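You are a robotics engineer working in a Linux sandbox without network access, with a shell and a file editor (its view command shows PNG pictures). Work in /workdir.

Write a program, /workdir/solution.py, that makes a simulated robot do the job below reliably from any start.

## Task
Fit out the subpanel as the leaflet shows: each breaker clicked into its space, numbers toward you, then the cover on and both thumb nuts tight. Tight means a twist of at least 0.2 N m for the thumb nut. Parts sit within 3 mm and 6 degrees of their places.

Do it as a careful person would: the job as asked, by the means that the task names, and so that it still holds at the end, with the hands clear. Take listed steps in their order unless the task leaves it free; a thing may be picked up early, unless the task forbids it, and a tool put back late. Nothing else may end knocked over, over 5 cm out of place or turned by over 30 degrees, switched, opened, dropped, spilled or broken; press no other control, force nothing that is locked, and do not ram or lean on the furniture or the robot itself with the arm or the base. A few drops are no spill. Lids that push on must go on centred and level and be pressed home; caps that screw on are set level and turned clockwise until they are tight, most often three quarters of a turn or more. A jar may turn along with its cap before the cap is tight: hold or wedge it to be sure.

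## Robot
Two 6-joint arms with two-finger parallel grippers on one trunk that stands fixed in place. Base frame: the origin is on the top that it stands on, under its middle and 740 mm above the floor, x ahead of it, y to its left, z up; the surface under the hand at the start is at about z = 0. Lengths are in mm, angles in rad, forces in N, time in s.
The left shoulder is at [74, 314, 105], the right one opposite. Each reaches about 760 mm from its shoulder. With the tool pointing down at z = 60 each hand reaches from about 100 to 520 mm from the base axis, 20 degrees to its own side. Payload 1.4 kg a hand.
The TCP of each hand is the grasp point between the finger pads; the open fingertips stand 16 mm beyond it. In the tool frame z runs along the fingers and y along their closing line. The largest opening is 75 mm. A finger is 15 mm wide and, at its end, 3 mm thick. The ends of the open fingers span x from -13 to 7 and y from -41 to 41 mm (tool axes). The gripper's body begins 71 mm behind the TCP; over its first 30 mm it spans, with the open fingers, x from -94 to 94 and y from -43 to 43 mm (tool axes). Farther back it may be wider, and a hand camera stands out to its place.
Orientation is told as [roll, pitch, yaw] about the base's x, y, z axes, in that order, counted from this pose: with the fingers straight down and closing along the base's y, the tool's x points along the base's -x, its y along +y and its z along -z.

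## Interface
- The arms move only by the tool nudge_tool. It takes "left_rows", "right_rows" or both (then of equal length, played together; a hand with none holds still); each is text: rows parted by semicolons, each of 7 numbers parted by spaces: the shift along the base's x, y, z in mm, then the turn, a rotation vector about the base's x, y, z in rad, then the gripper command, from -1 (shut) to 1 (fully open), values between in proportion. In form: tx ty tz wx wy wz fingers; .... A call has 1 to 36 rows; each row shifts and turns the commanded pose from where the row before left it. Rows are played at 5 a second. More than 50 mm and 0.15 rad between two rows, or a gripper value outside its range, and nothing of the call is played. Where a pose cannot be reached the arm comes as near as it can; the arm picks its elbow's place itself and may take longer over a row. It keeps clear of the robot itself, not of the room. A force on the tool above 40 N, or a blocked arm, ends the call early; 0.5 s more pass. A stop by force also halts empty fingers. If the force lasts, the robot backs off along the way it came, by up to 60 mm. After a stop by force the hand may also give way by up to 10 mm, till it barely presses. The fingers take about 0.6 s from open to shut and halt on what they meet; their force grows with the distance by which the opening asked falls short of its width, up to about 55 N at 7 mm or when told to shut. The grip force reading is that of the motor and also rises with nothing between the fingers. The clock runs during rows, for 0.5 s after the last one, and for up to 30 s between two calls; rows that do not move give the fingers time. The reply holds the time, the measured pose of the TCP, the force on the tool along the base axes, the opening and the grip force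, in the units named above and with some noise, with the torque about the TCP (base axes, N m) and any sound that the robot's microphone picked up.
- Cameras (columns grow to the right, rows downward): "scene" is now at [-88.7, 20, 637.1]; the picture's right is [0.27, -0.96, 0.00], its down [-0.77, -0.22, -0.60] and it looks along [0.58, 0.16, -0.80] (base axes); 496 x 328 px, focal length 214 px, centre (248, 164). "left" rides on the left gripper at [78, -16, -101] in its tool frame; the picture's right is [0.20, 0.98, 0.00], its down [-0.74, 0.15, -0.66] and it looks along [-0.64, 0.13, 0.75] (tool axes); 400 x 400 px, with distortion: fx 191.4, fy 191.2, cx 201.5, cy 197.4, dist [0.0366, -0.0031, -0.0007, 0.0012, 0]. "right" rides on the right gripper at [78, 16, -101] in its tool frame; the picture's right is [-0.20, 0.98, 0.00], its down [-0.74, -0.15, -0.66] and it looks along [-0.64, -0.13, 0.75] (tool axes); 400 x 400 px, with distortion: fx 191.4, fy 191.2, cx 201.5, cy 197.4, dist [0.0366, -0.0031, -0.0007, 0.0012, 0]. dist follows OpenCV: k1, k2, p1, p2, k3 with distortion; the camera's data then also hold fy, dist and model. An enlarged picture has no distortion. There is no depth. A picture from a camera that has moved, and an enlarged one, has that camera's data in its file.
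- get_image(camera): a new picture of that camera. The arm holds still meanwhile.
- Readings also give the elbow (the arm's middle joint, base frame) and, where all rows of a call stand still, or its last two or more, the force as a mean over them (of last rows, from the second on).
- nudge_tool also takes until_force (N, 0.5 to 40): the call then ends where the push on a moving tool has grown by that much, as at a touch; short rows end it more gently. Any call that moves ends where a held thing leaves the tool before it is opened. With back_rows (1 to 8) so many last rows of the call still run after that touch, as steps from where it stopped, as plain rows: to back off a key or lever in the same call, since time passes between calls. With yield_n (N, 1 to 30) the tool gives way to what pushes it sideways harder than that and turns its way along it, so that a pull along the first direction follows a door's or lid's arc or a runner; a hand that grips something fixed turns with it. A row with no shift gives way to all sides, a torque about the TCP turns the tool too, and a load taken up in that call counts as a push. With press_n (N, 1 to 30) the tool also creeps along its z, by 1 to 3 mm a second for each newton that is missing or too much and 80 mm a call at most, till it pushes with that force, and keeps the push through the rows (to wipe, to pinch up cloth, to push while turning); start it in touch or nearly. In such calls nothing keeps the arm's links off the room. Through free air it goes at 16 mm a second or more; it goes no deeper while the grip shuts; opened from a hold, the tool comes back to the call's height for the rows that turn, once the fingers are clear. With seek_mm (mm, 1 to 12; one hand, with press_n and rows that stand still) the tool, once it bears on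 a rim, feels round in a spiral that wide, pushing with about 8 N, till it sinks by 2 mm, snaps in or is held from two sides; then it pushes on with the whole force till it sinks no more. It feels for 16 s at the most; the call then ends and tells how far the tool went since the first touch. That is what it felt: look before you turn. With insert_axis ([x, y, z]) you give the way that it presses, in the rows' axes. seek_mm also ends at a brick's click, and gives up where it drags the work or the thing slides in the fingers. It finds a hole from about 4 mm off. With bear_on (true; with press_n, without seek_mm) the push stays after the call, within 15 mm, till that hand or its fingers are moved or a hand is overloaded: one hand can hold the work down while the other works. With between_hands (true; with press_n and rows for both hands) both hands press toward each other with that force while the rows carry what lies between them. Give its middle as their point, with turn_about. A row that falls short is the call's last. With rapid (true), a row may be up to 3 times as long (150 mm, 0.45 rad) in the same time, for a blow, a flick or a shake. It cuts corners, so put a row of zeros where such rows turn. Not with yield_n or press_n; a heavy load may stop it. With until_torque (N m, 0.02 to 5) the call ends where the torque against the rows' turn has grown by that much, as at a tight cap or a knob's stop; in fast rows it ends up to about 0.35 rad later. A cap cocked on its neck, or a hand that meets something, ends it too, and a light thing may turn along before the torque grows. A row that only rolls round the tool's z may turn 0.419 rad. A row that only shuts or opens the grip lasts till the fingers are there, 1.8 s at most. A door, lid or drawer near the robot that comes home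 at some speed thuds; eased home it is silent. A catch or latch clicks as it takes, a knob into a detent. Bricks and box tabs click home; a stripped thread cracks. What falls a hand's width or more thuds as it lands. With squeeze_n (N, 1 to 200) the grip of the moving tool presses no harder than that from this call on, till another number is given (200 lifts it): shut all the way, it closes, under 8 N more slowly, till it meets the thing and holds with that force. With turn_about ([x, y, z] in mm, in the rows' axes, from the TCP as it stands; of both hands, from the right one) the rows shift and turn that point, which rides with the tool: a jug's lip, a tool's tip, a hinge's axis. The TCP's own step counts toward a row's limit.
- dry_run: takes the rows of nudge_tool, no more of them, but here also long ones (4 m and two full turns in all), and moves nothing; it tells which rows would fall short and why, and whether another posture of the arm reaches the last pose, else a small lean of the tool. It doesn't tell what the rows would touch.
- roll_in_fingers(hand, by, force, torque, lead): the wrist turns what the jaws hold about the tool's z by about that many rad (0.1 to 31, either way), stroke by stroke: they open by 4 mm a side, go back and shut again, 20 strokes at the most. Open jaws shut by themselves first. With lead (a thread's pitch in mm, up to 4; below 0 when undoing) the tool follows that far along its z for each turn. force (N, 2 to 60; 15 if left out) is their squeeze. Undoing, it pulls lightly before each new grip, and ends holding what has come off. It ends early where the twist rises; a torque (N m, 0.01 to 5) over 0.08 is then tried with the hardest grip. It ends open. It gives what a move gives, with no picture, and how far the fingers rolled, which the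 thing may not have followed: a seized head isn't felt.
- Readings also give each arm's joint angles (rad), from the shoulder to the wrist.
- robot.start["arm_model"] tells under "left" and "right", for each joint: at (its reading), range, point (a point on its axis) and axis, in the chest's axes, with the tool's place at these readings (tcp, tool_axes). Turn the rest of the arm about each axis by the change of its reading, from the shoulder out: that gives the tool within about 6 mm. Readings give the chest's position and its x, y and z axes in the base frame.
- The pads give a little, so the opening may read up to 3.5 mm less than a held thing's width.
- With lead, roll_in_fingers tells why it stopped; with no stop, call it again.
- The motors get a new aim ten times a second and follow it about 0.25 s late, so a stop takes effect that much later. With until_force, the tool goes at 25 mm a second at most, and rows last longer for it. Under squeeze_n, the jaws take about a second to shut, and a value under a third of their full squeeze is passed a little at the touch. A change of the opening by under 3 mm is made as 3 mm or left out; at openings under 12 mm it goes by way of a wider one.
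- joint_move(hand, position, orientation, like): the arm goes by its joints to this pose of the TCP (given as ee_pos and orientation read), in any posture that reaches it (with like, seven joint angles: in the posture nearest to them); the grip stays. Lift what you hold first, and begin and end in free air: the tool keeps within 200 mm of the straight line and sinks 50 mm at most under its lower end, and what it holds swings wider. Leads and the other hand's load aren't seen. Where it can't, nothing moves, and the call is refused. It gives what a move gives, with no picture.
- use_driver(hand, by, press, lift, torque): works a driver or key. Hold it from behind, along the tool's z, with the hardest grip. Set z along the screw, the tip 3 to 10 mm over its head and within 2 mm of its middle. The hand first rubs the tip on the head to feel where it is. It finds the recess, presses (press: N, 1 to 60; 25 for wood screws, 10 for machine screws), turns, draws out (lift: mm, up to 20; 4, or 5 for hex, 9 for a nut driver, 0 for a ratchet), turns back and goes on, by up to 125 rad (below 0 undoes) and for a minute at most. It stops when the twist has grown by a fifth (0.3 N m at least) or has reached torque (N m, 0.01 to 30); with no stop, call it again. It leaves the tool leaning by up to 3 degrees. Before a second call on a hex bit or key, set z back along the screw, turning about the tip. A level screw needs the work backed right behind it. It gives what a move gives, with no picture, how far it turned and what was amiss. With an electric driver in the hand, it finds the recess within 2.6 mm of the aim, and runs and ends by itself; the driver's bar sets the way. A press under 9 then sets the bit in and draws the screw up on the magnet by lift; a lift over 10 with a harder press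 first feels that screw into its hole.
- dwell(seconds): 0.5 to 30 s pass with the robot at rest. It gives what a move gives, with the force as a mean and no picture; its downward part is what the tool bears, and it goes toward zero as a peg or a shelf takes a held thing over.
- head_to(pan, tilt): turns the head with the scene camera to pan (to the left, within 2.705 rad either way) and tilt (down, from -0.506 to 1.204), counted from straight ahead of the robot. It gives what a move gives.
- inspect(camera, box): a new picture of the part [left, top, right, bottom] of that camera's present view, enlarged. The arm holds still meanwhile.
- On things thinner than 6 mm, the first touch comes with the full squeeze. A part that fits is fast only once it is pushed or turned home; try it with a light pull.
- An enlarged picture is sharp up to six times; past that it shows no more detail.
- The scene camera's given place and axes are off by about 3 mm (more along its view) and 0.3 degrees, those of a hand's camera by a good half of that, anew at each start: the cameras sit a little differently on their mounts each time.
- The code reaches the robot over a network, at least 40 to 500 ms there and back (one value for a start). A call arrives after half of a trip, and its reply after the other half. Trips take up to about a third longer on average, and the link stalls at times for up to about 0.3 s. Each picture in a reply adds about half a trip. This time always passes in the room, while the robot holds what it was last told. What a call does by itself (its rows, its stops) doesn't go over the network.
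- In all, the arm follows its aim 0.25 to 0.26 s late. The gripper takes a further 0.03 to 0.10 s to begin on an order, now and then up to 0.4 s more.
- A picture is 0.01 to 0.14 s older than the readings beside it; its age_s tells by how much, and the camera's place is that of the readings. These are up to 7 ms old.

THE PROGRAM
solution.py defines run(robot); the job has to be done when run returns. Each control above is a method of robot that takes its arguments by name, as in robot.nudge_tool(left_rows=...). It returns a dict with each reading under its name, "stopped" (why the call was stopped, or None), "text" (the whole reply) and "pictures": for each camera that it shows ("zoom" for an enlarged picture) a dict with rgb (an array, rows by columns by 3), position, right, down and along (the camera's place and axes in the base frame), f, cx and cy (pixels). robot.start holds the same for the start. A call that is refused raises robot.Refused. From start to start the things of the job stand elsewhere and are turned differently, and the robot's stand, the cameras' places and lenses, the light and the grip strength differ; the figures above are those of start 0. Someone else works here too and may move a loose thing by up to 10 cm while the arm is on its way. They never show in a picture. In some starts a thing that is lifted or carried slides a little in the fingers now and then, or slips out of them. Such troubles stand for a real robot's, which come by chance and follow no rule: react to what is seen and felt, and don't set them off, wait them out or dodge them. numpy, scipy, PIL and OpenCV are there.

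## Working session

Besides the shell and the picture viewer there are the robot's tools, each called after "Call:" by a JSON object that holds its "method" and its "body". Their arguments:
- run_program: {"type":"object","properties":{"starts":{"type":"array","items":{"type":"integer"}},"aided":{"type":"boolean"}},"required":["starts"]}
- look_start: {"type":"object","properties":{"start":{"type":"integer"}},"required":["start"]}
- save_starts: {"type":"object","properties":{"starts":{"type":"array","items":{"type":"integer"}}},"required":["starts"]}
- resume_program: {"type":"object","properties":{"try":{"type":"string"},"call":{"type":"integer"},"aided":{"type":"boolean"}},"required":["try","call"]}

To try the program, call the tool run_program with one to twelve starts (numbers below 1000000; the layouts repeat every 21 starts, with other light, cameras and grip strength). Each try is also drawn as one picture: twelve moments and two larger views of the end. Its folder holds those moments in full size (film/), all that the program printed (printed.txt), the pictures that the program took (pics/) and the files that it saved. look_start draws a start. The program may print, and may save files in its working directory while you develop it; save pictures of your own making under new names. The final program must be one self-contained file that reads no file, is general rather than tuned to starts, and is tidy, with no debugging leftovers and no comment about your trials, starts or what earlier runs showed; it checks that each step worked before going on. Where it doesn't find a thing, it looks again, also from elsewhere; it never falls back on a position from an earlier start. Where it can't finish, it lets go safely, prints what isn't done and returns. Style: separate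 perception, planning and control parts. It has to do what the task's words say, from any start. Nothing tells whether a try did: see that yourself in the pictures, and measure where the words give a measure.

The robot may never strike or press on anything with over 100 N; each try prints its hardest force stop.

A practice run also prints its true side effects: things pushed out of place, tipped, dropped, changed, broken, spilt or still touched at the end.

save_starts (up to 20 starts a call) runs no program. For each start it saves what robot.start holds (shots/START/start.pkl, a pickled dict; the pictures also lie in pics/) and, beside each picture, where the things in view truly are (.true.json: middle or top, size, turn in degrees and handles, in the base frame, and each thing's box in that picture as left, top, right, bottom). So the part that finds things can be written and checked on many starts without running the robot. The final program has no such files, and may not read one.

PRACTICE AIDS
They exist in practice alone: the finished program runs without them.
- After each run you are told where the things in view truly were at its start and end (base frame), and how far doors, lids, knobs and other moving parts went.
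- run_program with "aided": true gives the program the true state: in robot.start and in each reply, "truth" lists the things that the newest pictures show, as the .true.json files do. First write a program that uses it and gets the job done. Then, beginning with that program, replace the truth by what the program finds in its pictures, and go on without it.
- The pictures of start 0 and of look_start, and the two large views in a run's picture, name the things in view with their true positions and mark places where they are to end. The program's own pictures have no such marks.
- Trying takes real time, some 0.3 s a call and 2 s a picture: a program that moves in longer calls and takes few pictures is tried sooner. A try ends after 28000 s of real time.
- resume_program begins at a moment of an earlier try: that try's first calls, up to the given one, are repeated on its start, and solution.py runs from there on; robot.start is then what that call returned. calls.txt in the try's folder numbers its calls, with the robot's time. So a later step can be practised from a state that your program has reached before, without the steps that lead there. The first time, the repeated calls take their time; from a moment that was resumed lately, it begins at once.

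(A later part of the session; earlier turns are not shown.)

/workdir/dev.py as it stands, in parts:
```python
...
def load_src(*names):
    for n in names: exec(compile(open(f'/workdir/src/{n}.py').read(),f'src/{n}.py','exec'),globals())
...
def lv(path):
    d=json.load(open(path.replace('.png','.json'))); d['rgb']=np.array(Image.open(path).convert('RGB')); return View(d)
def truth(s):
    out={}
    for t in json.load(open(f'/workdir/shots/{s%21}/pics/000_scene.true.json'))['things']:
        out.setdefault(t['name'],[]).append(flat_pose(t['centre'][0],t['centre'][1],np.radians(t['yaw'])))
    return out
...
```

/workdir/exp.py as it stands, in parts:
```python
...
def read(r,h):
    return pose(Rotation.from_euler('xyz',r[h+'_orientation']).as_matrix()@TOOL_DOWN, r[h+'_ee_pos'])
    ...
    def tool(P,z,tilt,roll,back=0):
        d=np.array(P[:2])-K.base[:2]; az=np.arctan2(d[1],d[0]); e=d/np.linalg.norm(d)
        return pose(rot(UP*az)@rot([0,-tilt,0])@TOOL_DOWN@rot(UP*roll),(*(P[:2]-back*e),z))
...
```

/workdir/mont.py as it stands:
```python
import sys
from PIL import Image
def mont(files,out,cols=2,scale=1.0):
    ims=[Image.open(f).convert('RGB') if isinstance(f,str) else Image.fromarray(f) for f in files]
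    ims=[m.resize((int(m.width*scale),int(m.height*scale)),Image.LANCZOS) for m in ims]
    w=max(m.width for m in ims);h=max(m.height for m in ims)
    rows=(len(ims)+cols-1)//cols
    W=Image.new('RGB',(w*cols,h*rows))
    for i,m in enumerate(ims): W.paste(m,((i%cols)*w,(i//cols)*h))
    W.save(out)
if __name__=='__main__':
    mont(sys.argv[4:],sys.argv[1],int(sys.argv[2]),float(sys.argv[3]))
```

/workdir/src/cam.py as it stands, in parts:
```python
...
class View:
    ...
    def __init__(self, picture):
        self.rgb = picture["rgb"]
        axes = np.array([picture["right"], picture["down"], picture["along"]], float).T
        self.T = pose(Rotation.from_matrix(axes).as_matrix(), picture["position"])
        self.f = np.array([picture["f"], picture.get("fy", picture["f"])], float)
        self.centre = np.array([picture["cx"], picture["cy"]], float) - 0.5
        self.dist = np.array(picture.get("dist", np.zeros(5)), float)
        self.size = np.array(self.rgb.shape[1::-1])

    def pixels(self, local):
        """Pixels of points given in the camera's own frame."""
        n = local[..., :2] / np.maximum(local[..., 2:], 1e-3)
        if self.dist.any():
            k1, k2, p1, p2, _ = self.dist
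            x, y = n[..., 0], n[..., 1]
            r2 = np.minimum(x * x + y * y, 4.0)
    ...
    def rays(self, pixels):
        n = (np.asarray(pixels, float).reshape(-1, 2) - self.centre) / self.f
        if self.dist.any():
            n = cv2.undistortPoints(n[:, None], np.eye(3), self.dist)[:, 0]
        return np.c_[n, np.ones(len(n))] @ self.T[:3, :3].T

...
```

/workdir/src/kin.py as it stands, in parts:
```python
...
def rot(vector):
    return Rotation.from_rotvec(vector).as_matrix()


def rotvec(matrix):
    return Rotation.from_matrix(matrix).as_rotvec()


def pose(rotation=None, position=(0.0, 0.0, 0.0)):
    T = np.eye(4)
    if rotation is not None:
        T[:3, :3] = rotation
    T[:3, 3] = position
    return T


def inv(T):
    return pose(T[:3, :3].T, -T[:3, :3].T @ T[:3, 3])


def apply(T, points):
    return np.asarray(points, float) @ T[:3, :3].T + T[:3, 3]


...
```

View /workdir/pics/m2.png

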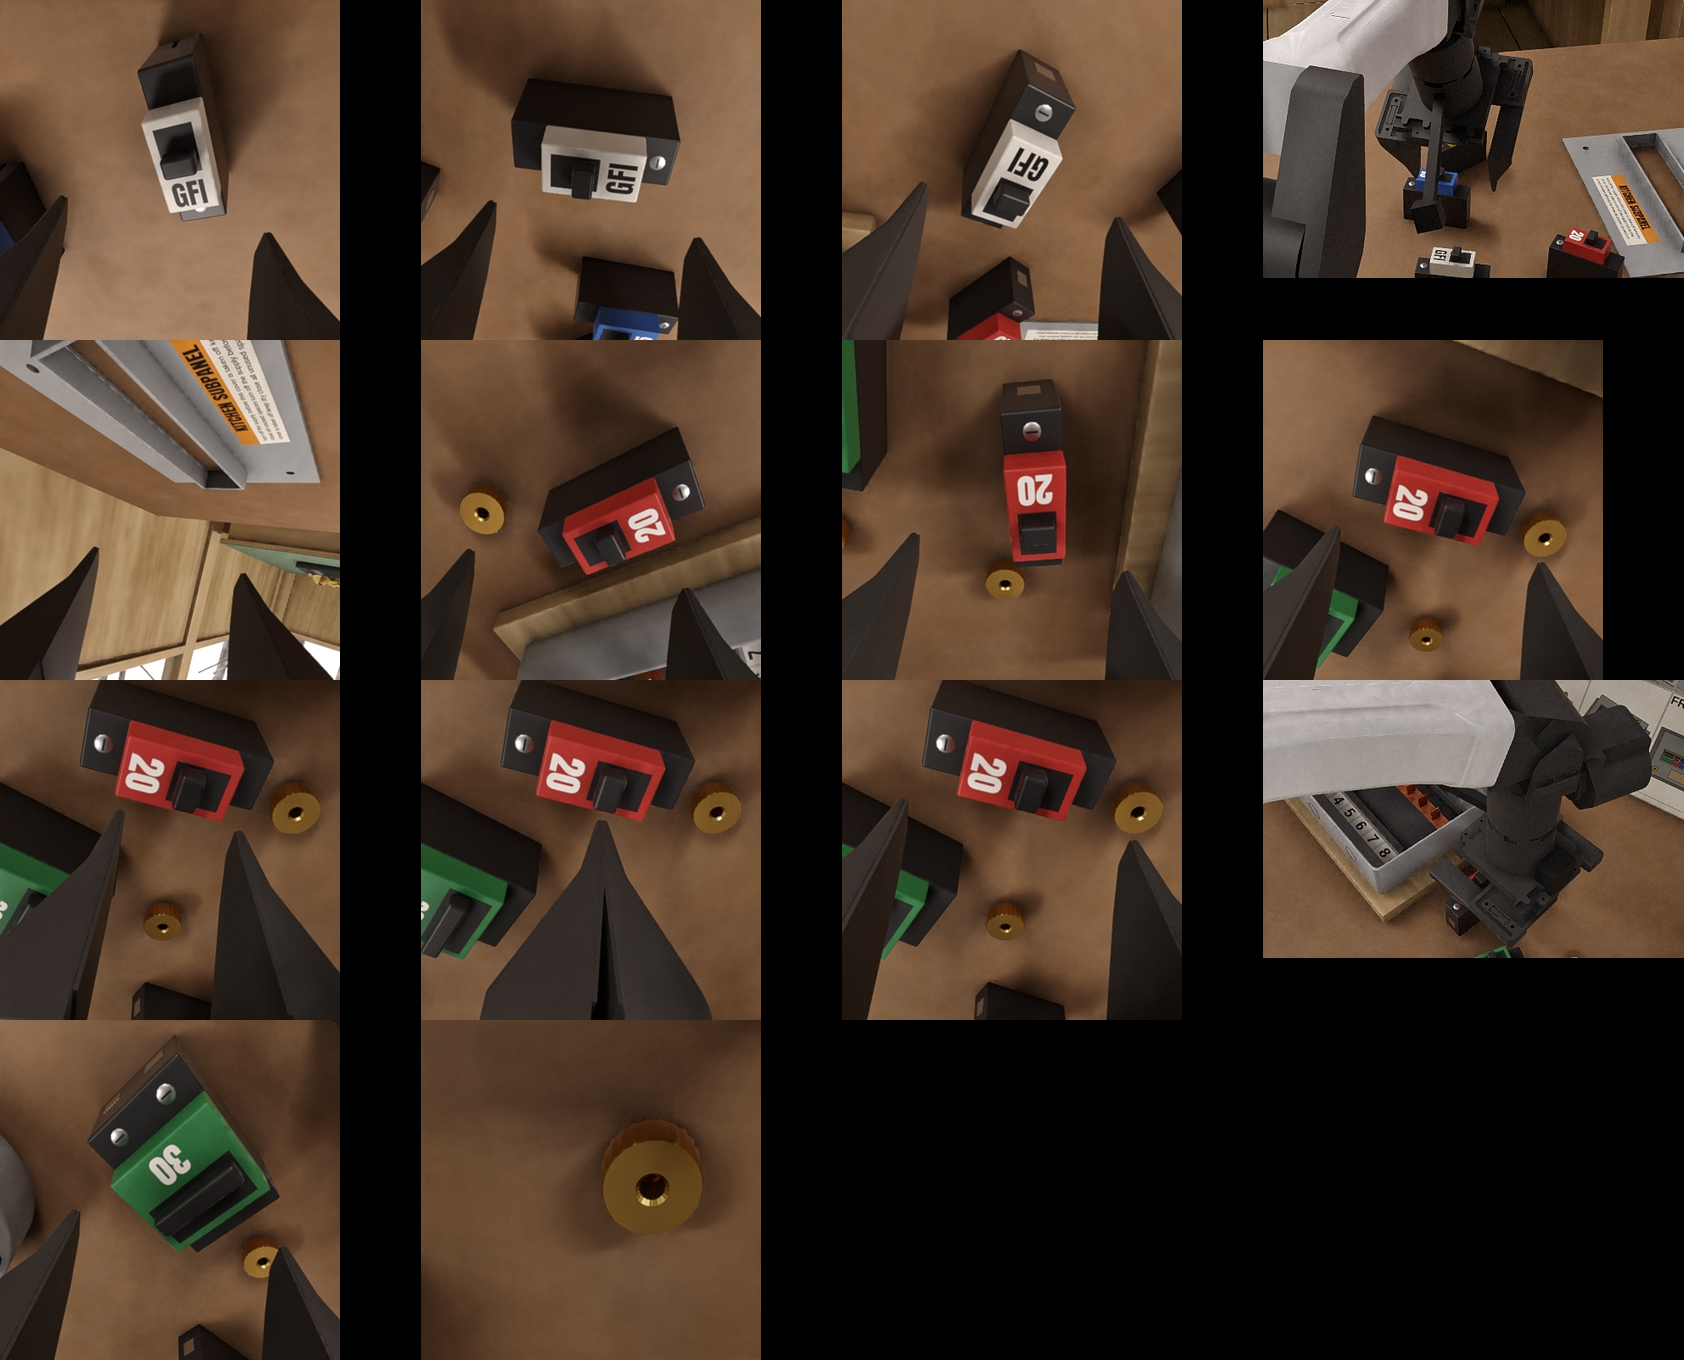

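```bash
cd /workdir; cat > src/fit.py <<'EOF'
from scipy.spatial import ConvexHull


class Solid:
    """A convex piece of one colour. Colour None: it only hides things. Traced False: its edges aren't used."""

    def __init__(self, vertices, colour, traced=True):
        self.vertices = np.array(vertices, float)
        self.colour = None if colour is None else np.array(colour, float)
        hull = ConvexHull(self.vertices)
        _, first, face = np.unique(hull.equations.round(4) + 0.0, axis=0, return_index=True, return_inverse=True)
        self.planes = hull.equations[first]
        self.edges = sorted({tuple(sorted(np.delete(corners, k)))
                             for i, corners in enumerate(hull.simplices) for k in range(3)
                             if traced and colour is not None and face[i] != face[hull.neighbors[i, k]]})
        self.middle = self.vertices.mean(0)
        self.radius = np.linalg.norm(self.vertices - self.middle, axis=1).max()

    def hit(self, origin, rays):
        """Distance along each unit ray to the surface (inf: missed) and the face that it meets."""
        slope = rays @ self.planes[:, :3].T
        height = self.planes[:, :3] @ origin + self.planes[:, 3]
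        t = -height / np.where(np.abs(slope) < 1e-9, 1e-9, slope)
        entering = np.where(slope <= -1e-9, t, -np.inf)
        near, far = entering.max(1), np.where(slope > -1e-9, t, np.inf).min(1)
        return np.where((near < far) & (near > 0), near, np.inf), entering.argmax(1)


def box(x, y, z, colour, traced=True):
    return Solid([(a, b, c) for a in x for b in y for c in z], colour, traced)


def cylinder(x, y, radius, z, colour, sides=16, traced=True):
    angles = np.arange(sides) * 2 * np.pi / sides
    radius *= 2 / (1 + np.cos(np.pi / sides))
    return Solid([(x + radius * np.cos(a), y + radius * np.sin(a), c) for a in angles for c in z], colour, traced)


def cast(origin, rays, scene):
    """Distance and shaded colour (nan: unknown) that each unit ray meets in a list of (solids, pose)."""
    depth, colour = np.full(len(rays), np.inf), np.full((len(rays), 3), np.nan)
    for solids, T in scene:
        start, local = apply(inv(T), origin), rays @ T[:3, :3]
        for solid in solids:
            offset = solid.middle - start
            near = np.flatnonzero(offset @ offset - (local @ offset) ** 2 < solid.radius ** 2)
            if not len(near):
                continue
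            t, face = solid.hit(start, local[near])
            nearer = t < depth[near]
            near = near[nearer]
            depth[near] = t[nearer]
            if solid.colour is None:
                colour[near] = np.nan
            else:
                upward = solid.planes[face[nearer], :3] @ T[2, :3]
                colour[near] = (0.68 + 0.32 * np.maximum(upward, 0))[:, None] * solid.colour
    return depth, colour


def unit(v):
    return v / np.maximum(np.linalg.norm(v, axis=-1, keepdims=True), 1e-9)


class Outline:
    """The edges of a thing that a view should show, with the step in colour across each of them."""

    def __init__(self, view, solids, T, others, spacing=5.0, border=3):
        self.view, origin = view, view.T[:3, 3]
        ends = np.array([s.vertices[list(e)] for s in solids for e in s.edges])
        depth = np.maximum(np.linalg.norm(apply(T, ends.mean(1)) - origin, axis=1), 60)
        length = np.linalg.norm(ends[:, 1] - ends[:, 0], axis=1) * view.f[0] / depth
        count = np.round(length / spacing).astype(int).clip(1, 120) * (length > 0.8)
        edge = np.repeat(np.arange(len(ends)), count)
        share = np.concatenate([(np.arange(n) + 0.5) / n for n in count if n] or [[]])
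        points = ends[edge, 0] + share[:, None] * (ends[edge, 1] - ends[edge, 0])
        self.points, self.tangents = points, unit(ends[edge, 1] - ends[edge, 0])
        self.edge, self.share = edge, share
        uv, normal, depth = self.project(T)
        keep = (depth > 20) & (uv > border).all(1) & (uv < view.size - 1 - border).all(1)
        self.contrast = np.zeros((len(points), 3))
        self.select(keep)
        if not keep.any():
            return
        uv, normal = uv[keep], normal[keep]
        towards = apply(T, self.points) - origin
        sides = [unit(view.rays(uv + k * normal)) for k in (-0.9, 0.9, -4, 4)]
        depth, colour = cast(origin, np.concatenate([unit(towards)] + sides), [(solids, T)] + others)
        depth, colour = depth.reshape(5, -1), colour.reshape(5, -1, 3)
        self.contrast = colour[2] - colour[1]
        self.select((depth[0] > np.linalg.norm(towards, axis=1) - 0.5) & np.isfinite(colour[1:]).all((0, 2))
                    & (np.linalg.norm(np.nan_to_num(self.contrast), axis=1) > 30))

    def select(self, keep):
        for name in ("points", "tangents", "contrast", "edge", "share"):
            setattr(self, name, getattr(self, name)[keep])

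    def __len__(self):
        return len(self.points)

    def project(self, T):
        """Pixels, normals in the picture and depths of the edge points."""
        local = inv(self.view.T) @ T
        points = apply(local, self.points)
        uv = self.view.pixels(points)
        along = unit(self.view.pixels(points + 0.5 * self.tangents @ local[:3, :3].T) - uv)
        return uv, along[:, ::-1] * [-1, 1], points[:, 2]

    def scores(self, poses, T, blur, most=160):
        """How well the picture, blurred by so many pixels, agrees with each of many poses near T."""
        pick = np.linspace(0, len(self) - 1, min(most, len(self))).astype(int)
        normal = self.project(T)[1][pick]
        local = inv(self.view.T) @ poses
        uv = self.view.pixels(self.points[pick] @ local[:, :3, :3].transpose(0, 2, 1) + local[:, None, :3, 3])
        step = sample(self.view.blurred(blur), uv + blur * normal) - sample(self.view.blurred(blur), uv - blur * normal)
        contrast = self.contrast[pick]
        size = np.linalg.norm(contrast, axis=1)
        agreed = (step * unit(contrast)).sum(-1)
        alien = np.linalg.norm(step - agreed[..., None] * unit(contrast), axis=-1)
        return (np.tanh((agreed - 0.7 * alien) / (0.25 * size + 8)) * np.sqrt(size)).sum(1) / np.sqrt(size).sum()

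    def match(self, T, reach):
        """For each edge point: the normal, the pixel of the best step within reach, and that step's weight."""
        uv, normal, _ = self.project(T)
        stride = max(0.5, reach / 10)
        offsets = np.arange(-np.ceil(reach / stride) - 1, np.ceil(reach / stride) + 1.1) * stride
        image, half = self.view.blurred(0.7 if reach < 9 else 1.3), max(1.0, stride)
        line = uv[:, None] + offsets[:, None] * normal[:, None]
        step = sample(image, line + half * normal[:, None]) - sample(image, line - half * normal[:, None])
        direction = unit(self.contrast)[:, None]
        agreed = (step * direction).sum(-1)
        alien = np.linalg.norm(step - agreed[..., None] * direction, axis=-1)
        strength = np.tanh((agreed - 0.5 * alien) / (0.2 * np.linalg.norm(self.contrast, axis=1)[:, None] + 5))
        peak = (agreed[:, 1:-1] >= agreed[:, :-2]) & (agreed[:, 1:-1] > agreed[:, 2:])
        merit = np.where(peak, strength[:, 1:-1], -1) * np.exp(-0.5 * (offsets[1:-1] / reach) ** 2)
        rows, best = np.arange(len(uv)), merit.argmax(1) + 1
        before, at, after = (agreed[rows, best + k] for k in (-1, 0, 1))
        shift = offsets[best] + stride * np.clip(0.5 * (after - before) / np.maximum(2 * at - before - after, 1e-6), -1, 1)
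        weight = np.where(peak[rows, best - 1], np.clip(strength[rows, best] * 1.6 - 0.25, 0, 1), 0)
        weight *= (uv > 1).all(1) & (uv < self.view.size - 2).all(1)
        return normal, uv + shift[:, None] * normal, weight

    def support(self, T, tolerance=1.2):
        """The share of the edge points that the picture confirms."""
        if not len(self):
            return 0.0
        normal, found, weight = self.match(T, 2 * tolerance)
        miss = ((found - self.project(T)[0]) * normal).sum(1)
        size = np.sqrt(np.linalg.norm(self.contrast, axis=1))
        return float((weight * np.exp(-0.5 * (miss / tolerance) ** 2) * size).sum() / size.sum())


def sample(image, uv):
    uv = uv.astype(np.float32)
    return cv2.remap(image, uv[..., 0], uv[..., 1], cv2.INTER_LINEAR, borderMode=cv2.BORDER_REPLICATE)


def nudged(T, twist):
    """The pose shifted (mm) and turned (rad) in its own frame."""
    return T @ pose(rot(twist[3:]), twist[:3])


def twist_between(A, B):
    D = inv(A) @ B
    return np.r_[D[:3, 3], rotvec(D[:3, :3])]


def skew(v):
    return np.cross(np.eye(3), v)


def carried(cov, T):
    """The covariance of a frame's twist, told in another frame that lies at T in it."""
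    R = T[:3, :3].T
    A = np.block([[R, -R @ skew(T[:3, 3])], [np.zeros((3, 3)), R]])
    return A @ cov @ A.T


def spread(shift, turn):
    """A twist's covariance from its deviations in mm and degrees."""
    return np.diag(np.r_[np.ones(3) * shift, np.radians(np.ones(3) * turn)] ** 2)


def refine(outlines, T, prior, cov, reaches):
    """Pull the pose onto the edges in the pictures, held by a prior. Gives the pose and its covariance."""
    stiffness, steps = np.linalg.inv(cov), np.diag([0.1] * 3 + [0.001] * 3)
    H = stiffness
    for reach in reaches:
        rows = []
        for outline in outlines:
            normal, found, weight = outline.match(T, reach)
            uv = outline.project(T)[0]
            J = np.stack([((outline.view.project(apply(nudged(T, d), outline.points)) - uv) * normal).sum(1) / d.sum()
                          for d in steps], 1)
            alike = np.bincount(outline.edge)[outline.edge]
            rows.append(np.c_[J, ((found - uv) * normal).sum(1), weight / np.sqrt(1 + alike / 2)])
        rows = np.concatenate(rows)
        J, miss, weight = rows[:, :6], rows[:, 6], rows[:, 7]
        twist, away = np.zeros(6), twist_between(prior, T)
        for width in (0.8, 0.5, 0.3, 0.25):
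            scale = max(0.55, width * reach)
            w = weight / (1 + ((miss - J @ twist) / scale) ** 2) ** 2 / max(0.7, reach / 4) ** 2
            H = stiffness + J.T @ (J * w[:, None])
            twist = np.linalg.solve(H, J.T @ (w * miss) - stiffness @ away)
        T = nudged(T, twist)
    return T, np.linalg.inv(H)


class Fit:
    """A thing's pose as found in pictures: its covariance, and how many of its edges were confirmed."""

    def __init__(self, T, cov, support, count):
        self.T, self.cov, self.support, self.count = T, cov, support, count


def settle(views, solids, T, prior, cov, others, reach=6.0):
    """The fit that is reached from the pose T. others(T) lists what else is there."""
    for reaches in ((reach, reach * 0.7, reach * 0.5), (3.0, 2.0, 2.0)):
        outlines = [o for o in (Outline(view, solids, T, others(T)) for view in views) if len(o) > 5]
        if not outlines:
            return Fit(prior, cov, 0.0, 0)
        T, found_cov = refine(outlines, T, prior, cov, reaches)
    count = sum(len(o) for o in outlines)
    return Fit(T, found_cov, sum(o.support(T) * len(o) for o in outlines) / count, count)


def locate(views, solids, prior, cov, others, tries=4):
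    """Search the first view for the thing round a prior pose, and fit the best finds to all views."""
    outline = Outline(views[0], solids, prior, others(prior), border=-15)
    if len(outline) < 8:
        return Fit(prior, cov, 0.0, 0)
    random = np.random.default_rng(0)
    twists = random.standard_normal((2500, 6)) @ np.linalg.cholesky(cov).T * 1.2
    twists[0] = 0
    marks = outline.points[np.linspace(0, len(outline) - 1, 12).astype(int)]

    def posed(twists):
        poses = np.tile(np.eye(4), (len(twists), 1, 1))
        poses[:, :3, :3], poses[:, :3, 3] = rot(twists[:, 3:]), twists[:, :3]
        poses = prior @ poses
        return poses, views[0].project(marks @ poses[:, :3, :3].transpose(0, 2, 1) + poses[:, None, :3, 3])

    poses, uv = posed(twists)
    doubt = np.median(np.linalg.norm(uv - uv[0], axis=2))
    blur = 1.5 if doubt < 6 else 2.5 if doubt < 14 else 4.0
    score = outline.scores(poses, prior, blur)
    parents = twists[np.argsort(-score)[:40]]
    twists = np.concatenate([parents, np.repeat(parents, 40, 0) + 0.25 * twists[:1600]])
    poses, uv = posed(twists)
    stiffness = np.linalg.inv(cov)
    score = outline.scores(poses, prior, max(1.5, blur * 0.7)) - 0.002 * ((twists @ stiffness) * twists).sum(1)
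    fits = []
    while len(fits) < tries and score.max() > -1:
        best = score.argmax()
        score[np.linalg.norm(uv - uv[best], axis=2).mean(1) < 2 * blur] = -9
        fits.append(settle(views, solids, poses[best], prior, cov, others, 2 * blur + 1))

    def merit(fit):
        away = twist_between(prior, fit.T)
        return fit.support - 0.003 * away @ stiffness @ away
    return max(fits, key=merit)
EOF
python3 - <<'EOF'
s=open('/workdir/src/cam.py').read()
s=s.replace('''        self.size = np.array(self.rgb.shape[1::-1])
''','''        self.size = np.array(self.rgb.shape[1::-1])
        self.blurs = {}

    def blurred(self, sigma):
        if sigma not in self.blurs:
            self.blurs[sigma] = cv2.GaussianBlur(self.rgb.astype(np.float32), (0, 0), sigma)
        return self.blurs[sigma]
''')
open('/workdir/src/cam.py','w').write(s)
EOF
cat > pm.py <<'EOF'
# parametric models, for measuring only
TABLE_C=(140,100,72); STEEL=(155,155,158); BLACK=(48,46,48)
COL={'red':(190,45,40),'green':(45,125,60),'blue':(45,80,165),'yellow':(205,165,40),'white':(205,200,195)}
TABLE=[box((-1500,2500),(-2000,2000),(-50,0),TABLE_C,False)]
PP=dict(bz=18,rx=135,ry=95,rz=74,wall=2,fz=20,cx=105,cy0=10,cy1=26,cz=25,rlx=109,rl0=38.5,rl1=43,rlz=34,nx=101.6,ny0=-68,ny1=-50,nz=21,
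 ux0=-115,ux1=50,uy0=66,uy1=76,uz=31,p0x=-108,p0y=-71,p1x=86,p1y=70,pr=7.5,pz=74,sr=3,sy0=12,sy1=24,sz=38,pitch=25.4,st=0.8)
def panel(p):
    g=type('P',(),p)
    S=[box((-155,155),(-107,107),(0,g.bz),(172,142,95))]
    S+=[box((-g.rx+1,g.rx-1),(-g.ry+1,g.ry-1),(g.bz,g.fz),(100,100,104),False)]
    for s in (-1,1):
        S+=[box((s*g.rx,s*(g.rx-g.wall)),(-g.ry+6,g.ry-6),(g.bz,g.rz),STEEL),box((-g.rx+6,g.rx-6),(s*g.ry,s*(g.ry-g.wall)),(g.bz,g.rz),STEEL)]
        S+=[box((-g.rlx,g.rlx),(s*g.rl0,s*g.rl1),(g.fz,g.rlz),BLACK)]
        for t in (-1,1): S+=[box((s*(g.rx-6.5),s*g.rx),(t*(g.ry-6.5),t*g.ry),(g.bz,g.rz),None)]
    S+=[box((-g.rlx,g.rlx),(-g.rl0,g.rl0),(g.fz,g.cz-0.5),(58,56,58),False),box((-g.cx,g.cx),(g.cy0,g.cy1),(g.cz-0.6,g.cz),(195,105,58))]
    S+=[box((-g.nx,g.nx),(g.ny0,g.ny1),(g.fz,g.nz),(170,166,162)),box((g.ux0,g.ux1),(g.uy0,g.uy1),(g.fz,g.uz),(175,172,172))]
    for k in range(8):
        x=(k-3.5)*g.pitch; S+=[box((x-g.st,x+g.st),(g.sy0,g.sy1),(g.cz,g.sz),(150,62,32))]
        if k: S+=[box((x-g.pitch/2-0.5,x-g.pitch/2+0.5),(g.ny0+.1,g.ny1-.1),(g.nz-.1,g.nz+.02),(115,112,110))]
    for x,y in ((g.p0x,g.p0y),(g.p1x,g.p1y)):
        S+=[cylinder(x,y,g.pr,(g.fz,g.pz),STEEL),cylinder(x,y,g.sr,(g.pz,90),(235,232,230),8)]
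    return S
BP=dict(w=12.2,l=38,h=52,bw=11.7,bl=22,bh=64,rw=8.5,ry0=-3,ry1=18.5,tw=6,ty0=0,ty1=8,sy=-30.5,sr=3.3)
def breaker(p,colour):
    g=type('P',(),p); e=12.7*(colour=='green')
    S=[box((-g.w-e,g.w+e),(-g.l,g.l),(0,g.h),BLACK),box((-g.bw-e,g.bw+e),(-g.bl,g.bl),(g.h,g.bh),COL[colour]),
       box((-g.rw-e,g.rw+e),(g.ry0,g.ry1),(g.bh-1,g.bh+.1),BLACK),box((-g.tw-e,g.tw+e),(g.ty0,g.ty1),(g.bh,71),BLACK)]
    S+=[cylinder(x,g.sy,g.sr,(g.h,g.h+0.8),(170,168,168),8) for x in {e,-e}]
    return S
CP=dict(x=135,y=95,t=2,ox=105,oy=26,wall=2,h=21,h0x=-108,h0y=-71,h1x=86,h1y=70,hr=4.5,lx0=-47,lx1=83,ly0=-83,ly1=-58,ly2=-43,dx=0,dy=0)
def cover(p):
    g=type('P',(),p); ix,iy=g.ox-g.wall,g.oy-g.wall
    S=[box((-g.x,g.x),(-g.y,g.y),(0,g.t),STEEL),box((g.dx-ix,g.dx+ix),(g.dy-iy,g.dy+iy),(0.5,g.t+.05),TABLE_C)]
    for s in (-1,1): S+=[box((g.dx+s*ix,g.dx+s*g.ox),(g.dy-g.oy,g.dy+g.oy),(0.6,g.h),STEEL),box((g.dx-ix,g.dx+ix),(g.dy+s*iy,g.dy+s*g.oy),(0.6,g.h),STEEL)]
    S+=[cylinder(x,y,g.hr,(0.5,g.t+.05),(70,50,38),12) for x,y in ((g.h0x,g.h0y),(g.h1x,g.h1y))]
    S+=[box((g.lx0,g.lx1),(g.ly0,g.ly1),(1,g.t+.1),(205,198,188)),box((g.lx0,g.lx1),(g.ly1,g.ly2),(1,g.t+.1),(215,130,35))]
    return S
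def finger(gap):
    return [Solid([(x,s*(gap/2+y),z) for x,y,z in [(-13,0,17),(4,0,17),(-13,4,17),(4,4,17),(-15,0,0),(9,0,0),(-15,8,0),(9,8,0),(-60,0,-71),(25,0,-71),(-60,45,-71),(25,45,-71)]],None) for s in (-1,1)]+[box((-90,10),(-94,94),(-130,-68),None)]
EOF
cat >> dev.py <<'EOF'
load_src('fit')
def draw(v,o,T,k=2,im=None):
    im=cv2.resize(v.rgb,None,fx=k,fy=k,interpolation=cv2.INTER_CUBIC) if im is None else im
    if len(o)==0: return im
    uv=o.project(T)[0]; n,f,w=o.match(T,2.5); miss=np.abs(((f-uv)*n).sum(1))
    for p,a,m in zip(uv,w,miss):
        cv2.circle(im,tuple(np.round(((p+.5)*k-.5)*4).astype(int)),4,(0,255,0) if a>.3 and m<1 else (255,255,0) if a>.3 else (255,0,255),-1,cv2.LINE_AA,2)
    return im
CAM_IN_TOOL={'left':pose(rot(np.radians([-34.4,-27.96,74.7])),(78.0,-16.3,-100.5)),'right':pose(rot(np.radians([-29.53,-36.22,96.83])),(77.6,15.9,-101.4))}
EOF
cat > t4.py <<'EOF'
from dev import *
import time
exec(open('pm.py').read())
P=truth(0)['kitchen subpanel'][0]; M=panel(PP); ims=[]
for n in ['003_left','006_left','008_left','050_left','052_left','056_left','060_left','053_zoom','057_zoom','061_zoom']:
    v=lv(f'runs/005_start0/pics/{n}.png'); tool=v.T@inv(CAM_IN_TOOL['left']); F=finger(75)
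    oth=lambda T:[(TABLE,T),(F,tool)]
    t=time.time(); f=locate([v],M,P,carried(spread(7,2.5),inv(tool)@P),oth)
    true_tool=P@inv(f.T)@tool
    print(n,'%.2f'%f.support,f.count,'%.1fs'%(time.time()-t),'tool err',true_tool[:3,3]-tool[:3,3],np.degrees(rotvec(true_tool[:3,:3]@tool[:3,:3].T)),np.sqrt(np.diag(f.cov))[:3])
    ims.append(draw(v,Outline(v,M,f.T,oth(f.T)),f.T))
mont([ims[i] for i in (2,4,7,8)],'pics/m2.png',2,0.85)
EOF
python3 t4.py
```

```text
003_left 0.64 620 0.5s tool err [-0.18 -5.99  5.85] [-1.94 -1.23  1.54] [0.27 0.2  0.34]
006_left 0.66 526 0.4s tool err [ 1.26 -5.35  4.5 ] [-1.46 -1.78  2.86] [0.27 0.17 0.41]
008_left 0.67 627 0.5s tool err [ 5.31 -3.26  0.54] [-1.2  -3.04  2.91] [0.16 0.18 0.28]
050_left 0.67 610 0.5s tool err [ 1.45 -4.62  1.42] [-0.96 -2.22  3.09] [0.14 0.17 0.26]
052_left 0.62 574 0.4s tool err [-1.55 -5.8   3.03] [-2.35 -2.5   2.84] [0.2  0.14 0.23]
056_left 0.66 640 0.5s tool err [ 2.17 -2.36  2.64] [-1.24 -2.99  2.49] [0.15 0.17 0.31]
060_left 0.61 522 0.4s tool err [ 0.87 -2.16  6.41] [-0.97 -0.47  3.1 ] [0.2  0.15 0.25]
053_zoom 0.52 853 0.5s tool err [ 2.25 -6.21  1.41] [-1.12 -2.14  2.71] [0.14 0.07 0.2 ]
057_zoom 0.54 869 0.5s tool err [ 3.16 -0.34  4.46] [-2.21 -2.47  2.87] [0.14 0.1  0.35]
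061_zoom 0.53 644 0.4s tool err [ 3.2  -8.46  8.49] [2.03 2.34 2.21] [0.16 0.19 0.27]
```

View /workdir/pics/m2.png

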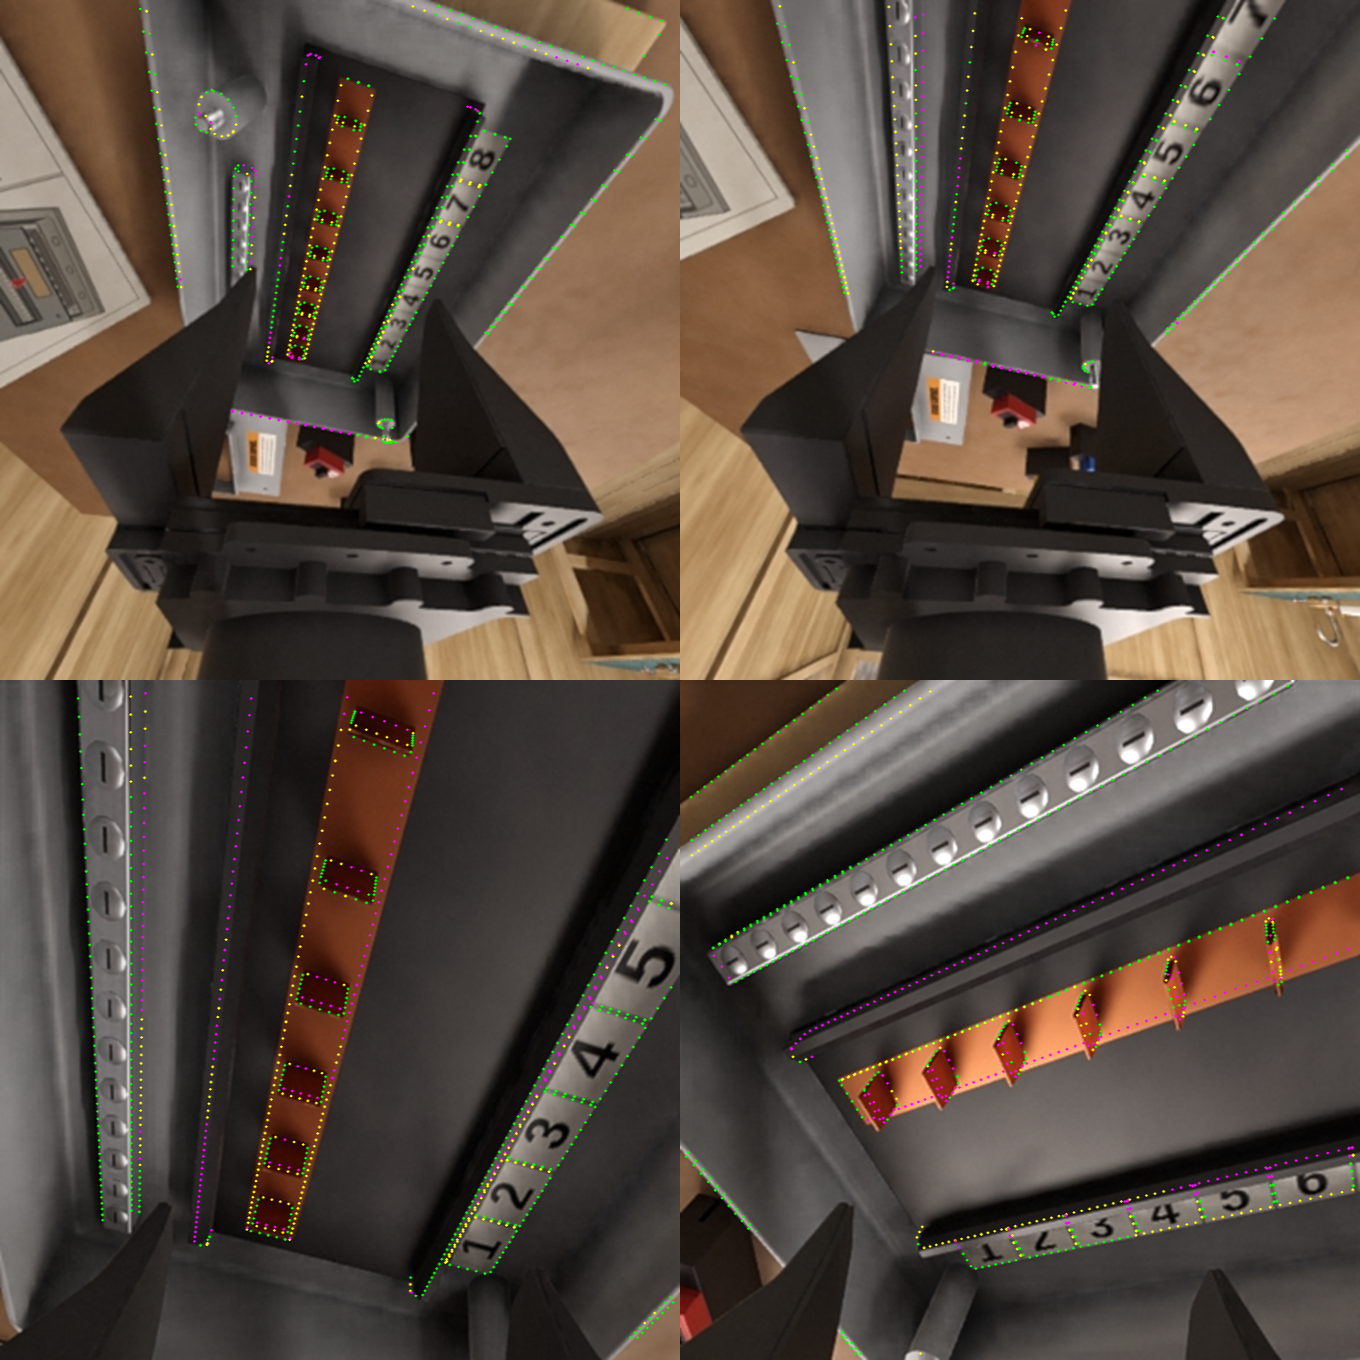

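```bash
cd /workdir
cat > cal.py <<'EOF'
from dev import *
exec(open('pm.py').read())
def ends_of(M): return np.array([s.vertices[list(e)] for s in M for e in s.edges])
def calibrate(build,params,items,rounds=(6,4,3,2.5,2,2),fixed=(),sig=3.0):
    """items: dict(views=[...], T, prior, cov, others, arg)"""
    names=[n for n in params if n not in fixed]; p0=dict(params); p=dict(params)
    for reach in rounds:
        n=len(names); H=np.eye(n)/sig**2; b=-np.array([p[k]-p0[k] for k in names])/sig**2
        cache={}; back=[]; sup=[]
        for it in items:
            a=it.get('arg',())
            if a not in cache:
                M=build(p,*a); E=ends_of(M)
                cache[a]=(M,[(ends_of(build({**p,k:p[k]+0.01},*a))-E)/0.01 for k in names])
            M,dE=cache[a]
            f=settle(it['views'],M,it['T'],it['prior'],it['cov'],it['others'],max(3,reach)); T=it['T']=f.T; sup.append(f.support)
            A=np.zeros((6+n,6+n)); g=np.zeros(6+n); S=np.linalg.inv(it['cov']); A[:6,:6]=S; g[:6]=-S@twist_between(it['prior'],T)
            for v in it['views']:
                o=Outline(v,M,T,it['others'](T),spacing=3)
                if len(o)<5: continue
                nrm,found,w=o.match(T,reach); uv=o.project(T)[0]; miss=((found-uv)*nrm).sum(1)
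                J=[((v.project(apply(nudged(T,d),o.points))-uv)*nrm).sum(1)/d.sum() for d in np.diag([0.1]*3+[0.001]*3)]
                for d in dE:
                    dp=d[o.edge,0]*(1-o.share[:,None])+d[o.edge,1]*o.share[:,None]
                    J.append(((v.project(apply(T,o.points+0.05*dp))-uv)*nrm).sum(1)/0.05)
                J=np.array(J).T; w=w/np.sqrt(1+np.bincount(o.edge)[o.edge]/2)/(1+(miss/(reach*0.5))**2)**2
                A+=J.T@(J*w[:,None]); g+=J.T@(w*miss)
            K=np.linalg.solve(A[:6,:6],np.c_[A[:6,6:],g[:6]])
            H+=A[6:,6:]-A[6:,:6]@K[:,:-1]; b+=g[6:]-A[6:,:6]@K[:,-1]; back.append(K)
        d=np.linalg.solve(H,b)
        for k,x in zip(names,d): p[k]+=x
        for it,K in zip(items,back): it['T']=nudged(it['T'],K[:,-1]-K[:,:-1]@d)
    sd=np.sqrt(np.diag(np.linalg.inv(H)))
    print('support',np.array(sup)); print(', '.join('%s=%.2f(%.2f)'%(k,p[k],s) for k,s in zip(names,sd)))
    return p
def item(paths,M,P,hand=None,gap=75,arg=(),shift=7):
    vs=[lv(x) for x in paths]
    if hand:
        tool=vs[0].T@inv(CAM_IN_TOOL[hand]); F=finger(gap); oth=lambda T:[(TABLE,T),(F,tool)]; cov=carried(spread(shift,2.5),inv(tool)@P)
    else: oth=lambda T:[(TABLE,T)]; cov=spread([6,6,4],[.4,.4,.7])
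    f=locate(vs,M,P,cov,oth)
    return dict(views=vs,T=f.T,prior=P,cov=cov,others=oth,arg=arg)
def show(items,build,p,idx,cols=2,scale=0.8):
    ims=[]
    for i in idx:
        it=items[i]; v=it['views'][-1]; ims.append(draw(v,Outline(v,build(p,*it['arg']),it['T'],it['others'](it['T'])),it['T']))
    mont(ims,'pics/m2.png',cols,scale)
EOF
cat > t5.py <<'EOF'
from cal import *
PP.update(cy0=9,cy1=27,sy0=11,sy1=25,sz=36,cz=24)
M=panel(PP); P=lambda s: truth(s)['kitchen subpanel'][0]; r='runs/005_start0/pics/'
items=[item([r+x+'.png' for x in n],M,P(0),'left') for n in [['003_left'],['006_left'],['008_left'],['050_left'],['052_left'],['056_left'],['060_left'],['053_zoom'],['057_zoom'],['061_zoom']]]
items+=[item([f'runs/004_start{s}/pics/006_zoom.png'],M,P(s)) for s in (2,7,10,12,14,17)]+[item(['runs/003_start0/pics/005_zoom.png'],M,P(0))]
p=calibrate(panel,PP,items,rounds=(6,5,4,3,3,2.5,2,2),fixed=('pitch',))
pickle.dump(p,open('pp.pkl','wb'))
show(items,panel,p,[8,9,14,15])
EOF
time python3 t5.py
```

```text
support [0.57 0.66 0.61 0.59 0.63 0.71 0.54 0.5  0.68 0.61 0.65 0.69 0.75 0.78 0.7  0.64 0.68]
bz=16.98(0.28), rx=134.81(0.11), ry=94.81(0.08), rz=73.29(0.21), wall=2.71(0.06), fz=25.91(0.42), cx=105.00(3.00), cy0=9.00(3.00), cy1=27.00(3.00), cz=24.00(3.00), rlx=108.20(0.28), rl0=38.96(0.11), rl1=41.83(0.11), rlz=36.27(0.37), nx=101.60(3.00), ny0=-68.70(1.61), ny1=-48.77(0.33), nz=21.00(3.00), ux0=-114.92(0.34), ux1=49.64(0.19), uy0=66.12(0.08), uy1=75.96(0.08), uz=33.00(0.29), p0x=-107.82(0.19), p0y=-69.81(0.13), p1x=85.15(0.11), p1y=69.99(0.13), pr=8.10(0.05), pz=73.72(0.21), sr=2.15(0.07), sy0=12.11(0.07), sy1=24.24(0.08), sz=41.88(0.24), st=0.33(0.06)
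real	0m30.954s
user	0m44.323s
sys	0m0.529s
```

View /workdir/pics/m2.png

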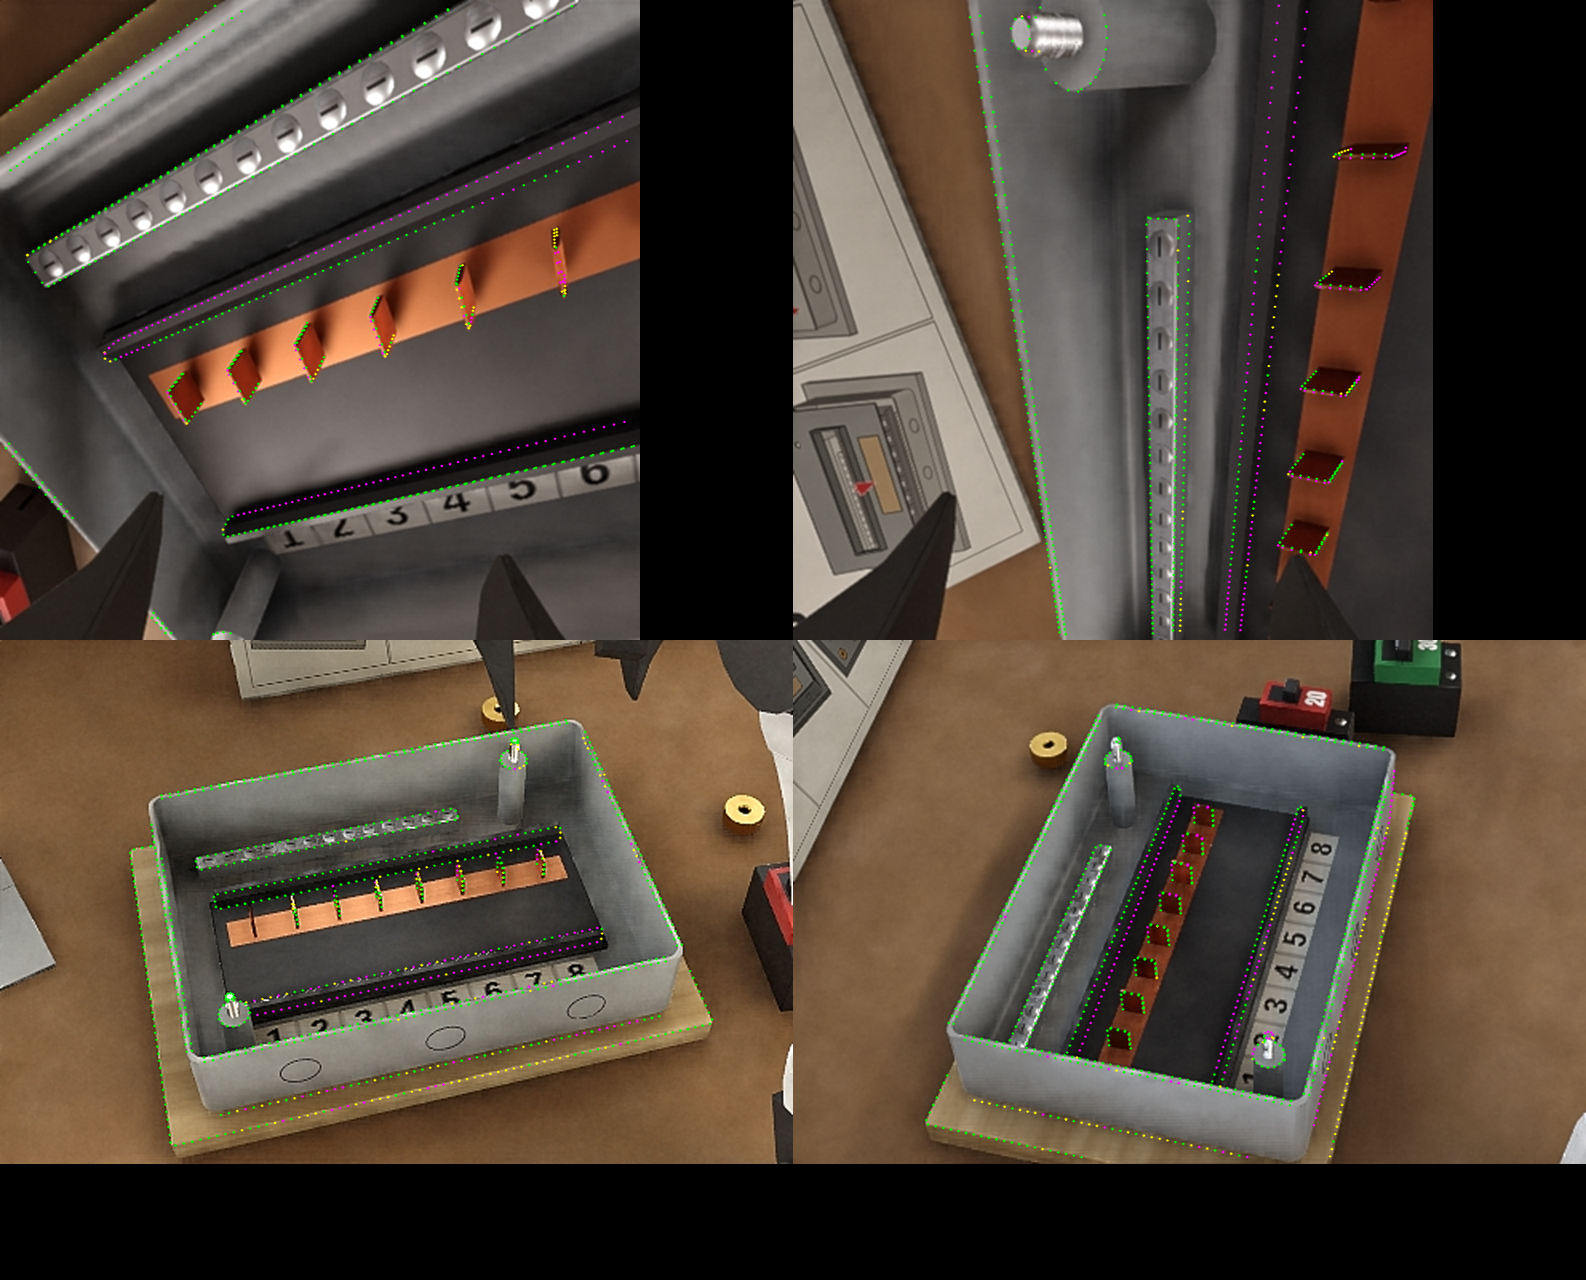

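```bash
cd /workdir; cat > t5.py <<'EOF'
from cal import *
PP.update(cy0=9,cy1=27,sy0=12,sy1=24,sz=42,cz=26,rlz=36,rl0=39,rl1=42,rlx=108,uz=33,p0y=-70,p1x=85,pr=8,sr=3,st=0.6,wall=2.5,bz=18,fz=19.5,nz=21)
M=panel(PP); P=lambda s: truth(s)['kitchen subpanel'][0]; r='runs/005_start0/pics/'
items=[item([r+x+'.png' for x in n],M,P(0),'left') for n in [['003_left'],['006_left'],['008_left'],['050_left'],['052_left'],['056_left'],['060_left'],['053_zoom'],['057_zoom'],['061_zoom']]]
items+=[item([f'runs/004_start{s}/pics/006_zoom.png'],M,P(s)) for s in (2,7,10,12,14,17)]+[item(['runs/003_start0/pics/005_zoom.png'],M,P(0))]
p=calibrate(panel,PP,items,rounds=(5,4,3,3,2.5,2,2),fixed=('pitch','fz','sr','st'))
pickle.dump(p,open('pp.pkl','wb'))
show(items,panel,p,[7,8,9,2],4,0.55); os.rename('pics/m2.png','pics/m3.png')
t=truth(0); r='runs/006_start0/pics/'
items=[]
for n,c,T in [('005','white',t['white breaker'][0]),('009','white',t['white breaker'][0]),('012','white',t['white breaker'][0])]+[(n,'red',t['red breaker'][1]) for n in ('028','032','035','043')]+[('049','green',t['green double breaker'][0])]:
    items.append(item([r+n+'_zoom.png'],breaker(BP,c),T,'left',arg=(c,)))
items.append(item(['runs/003_start0/pics/007_zoom.png'],breaker(BP,'green'),t['green double breaker'][0],arg=('green',)))
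p=calibrate(breaker,BP,items,rounds=(8,6,5,4,3,3,2.5,2),fixed=('l',))
show(items,breaker,p,[0,1,3,7],4,0.55)
items=[item([f'runs/004_start{s}/pics/007_zoom.png'],cover(CP),truth(s)['panel cover'][0]) for s in (2,7,10,12,14,17)]+[item(['runs/003_start0/pics/006_zoom.png'],cover(CP),t['panel cover'][0]),item([r+'021_zoom.png'],cover(CP),t['panel cover'][0],'left',shift=12)]
a=np.array(Image.open('pics/m2.png'))
p=calibrate(cover,CP,items,rounds=(8,6,5,4,3,3,2.5,2),fixed=('x','t'))
show(items,cover,p,[4,5,6,7],4,0.44)
mont(['pics/m3.png',a,'pics/m2.png'],'pics/m2.png',1,0.95)
EOF
time python3 t5.py
```

```text
support [0.74 0.81 0.78 0.78 0.78 0.76 0.76 0.74 0.8  0.78 0.78 0.8  0.84 0.87 0.79 0.8  0.79]
bz=18.12(0.29), rx=134.64(0.10), ry=94.81(0.08), rz=74.40(0.22), wall=2.71(0.06), cx=104.10(0.13), cy0=9.02(0.06), cy1=27.27(0.07), cz=26.64(0.24), rlx=107.84(0.26), rl0=38.96(0.18), rl1=41.83(0.12), rlz=37.17(0.37), nx=101.23(0.15), ny0=-66.89(0.09), ny1=-48.57(0.10), nz=22.34(0.25), ux0=-115.08(0.34), ux1=49.42(0.19), uy0=66.18(0.08), uy1=76.10(0.09), uz=33.74(0.30), p0x=-107.88(0.19), p0y=-69.89(0.12), p1x=85.02(0.11), p1y=69.90(0.13), pr=8.11(0.06), pz=74.80(0.24), sy0=12.16(0.06), sy1=24.15(0.06), sz=43.29(0.24)
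support [0.8  0.92 0.9  0.78 0.59 0.79 0.77 0.73 0.74]
w=11.99(0.05), h=46.28(0.20), bw=12.09(0.04), bl=22.04(0.04), bh=62.64(0.22), rw=8.24(0.05), ry0=-2.82(0.06), ry1=18.29(0.07), tw=6.92(0.11), ty0=-0.48(0.11), ty1=7.86(0.14), sy=-30.21(0.06), sr=3.67(0.03)
support [0.81 0.73 0.87 0.84 0.83 0.85 0.88 0.84]
y=95.19(0.18), ox=106.11(0.14), oy=26.58(0.09), wall=2.90(0.09), h=19.60(0.14), h0x=-107.98(0.28), h0y=-70.25(0.24), h1x=85.05(0.23), h1y=70.04(0.23), hr=4.10(0.09), lx0=-45.34(0.22), lx1=84.78(0.22), ly0=-82.00(0.19), ly1=-58.00(0.15), ly2=-41.96(0.16), dx=-0.31(0.19), dy=0.09(0.13)
real	0m43.065s
user	0m54.668s
sys	0m0.599s
```

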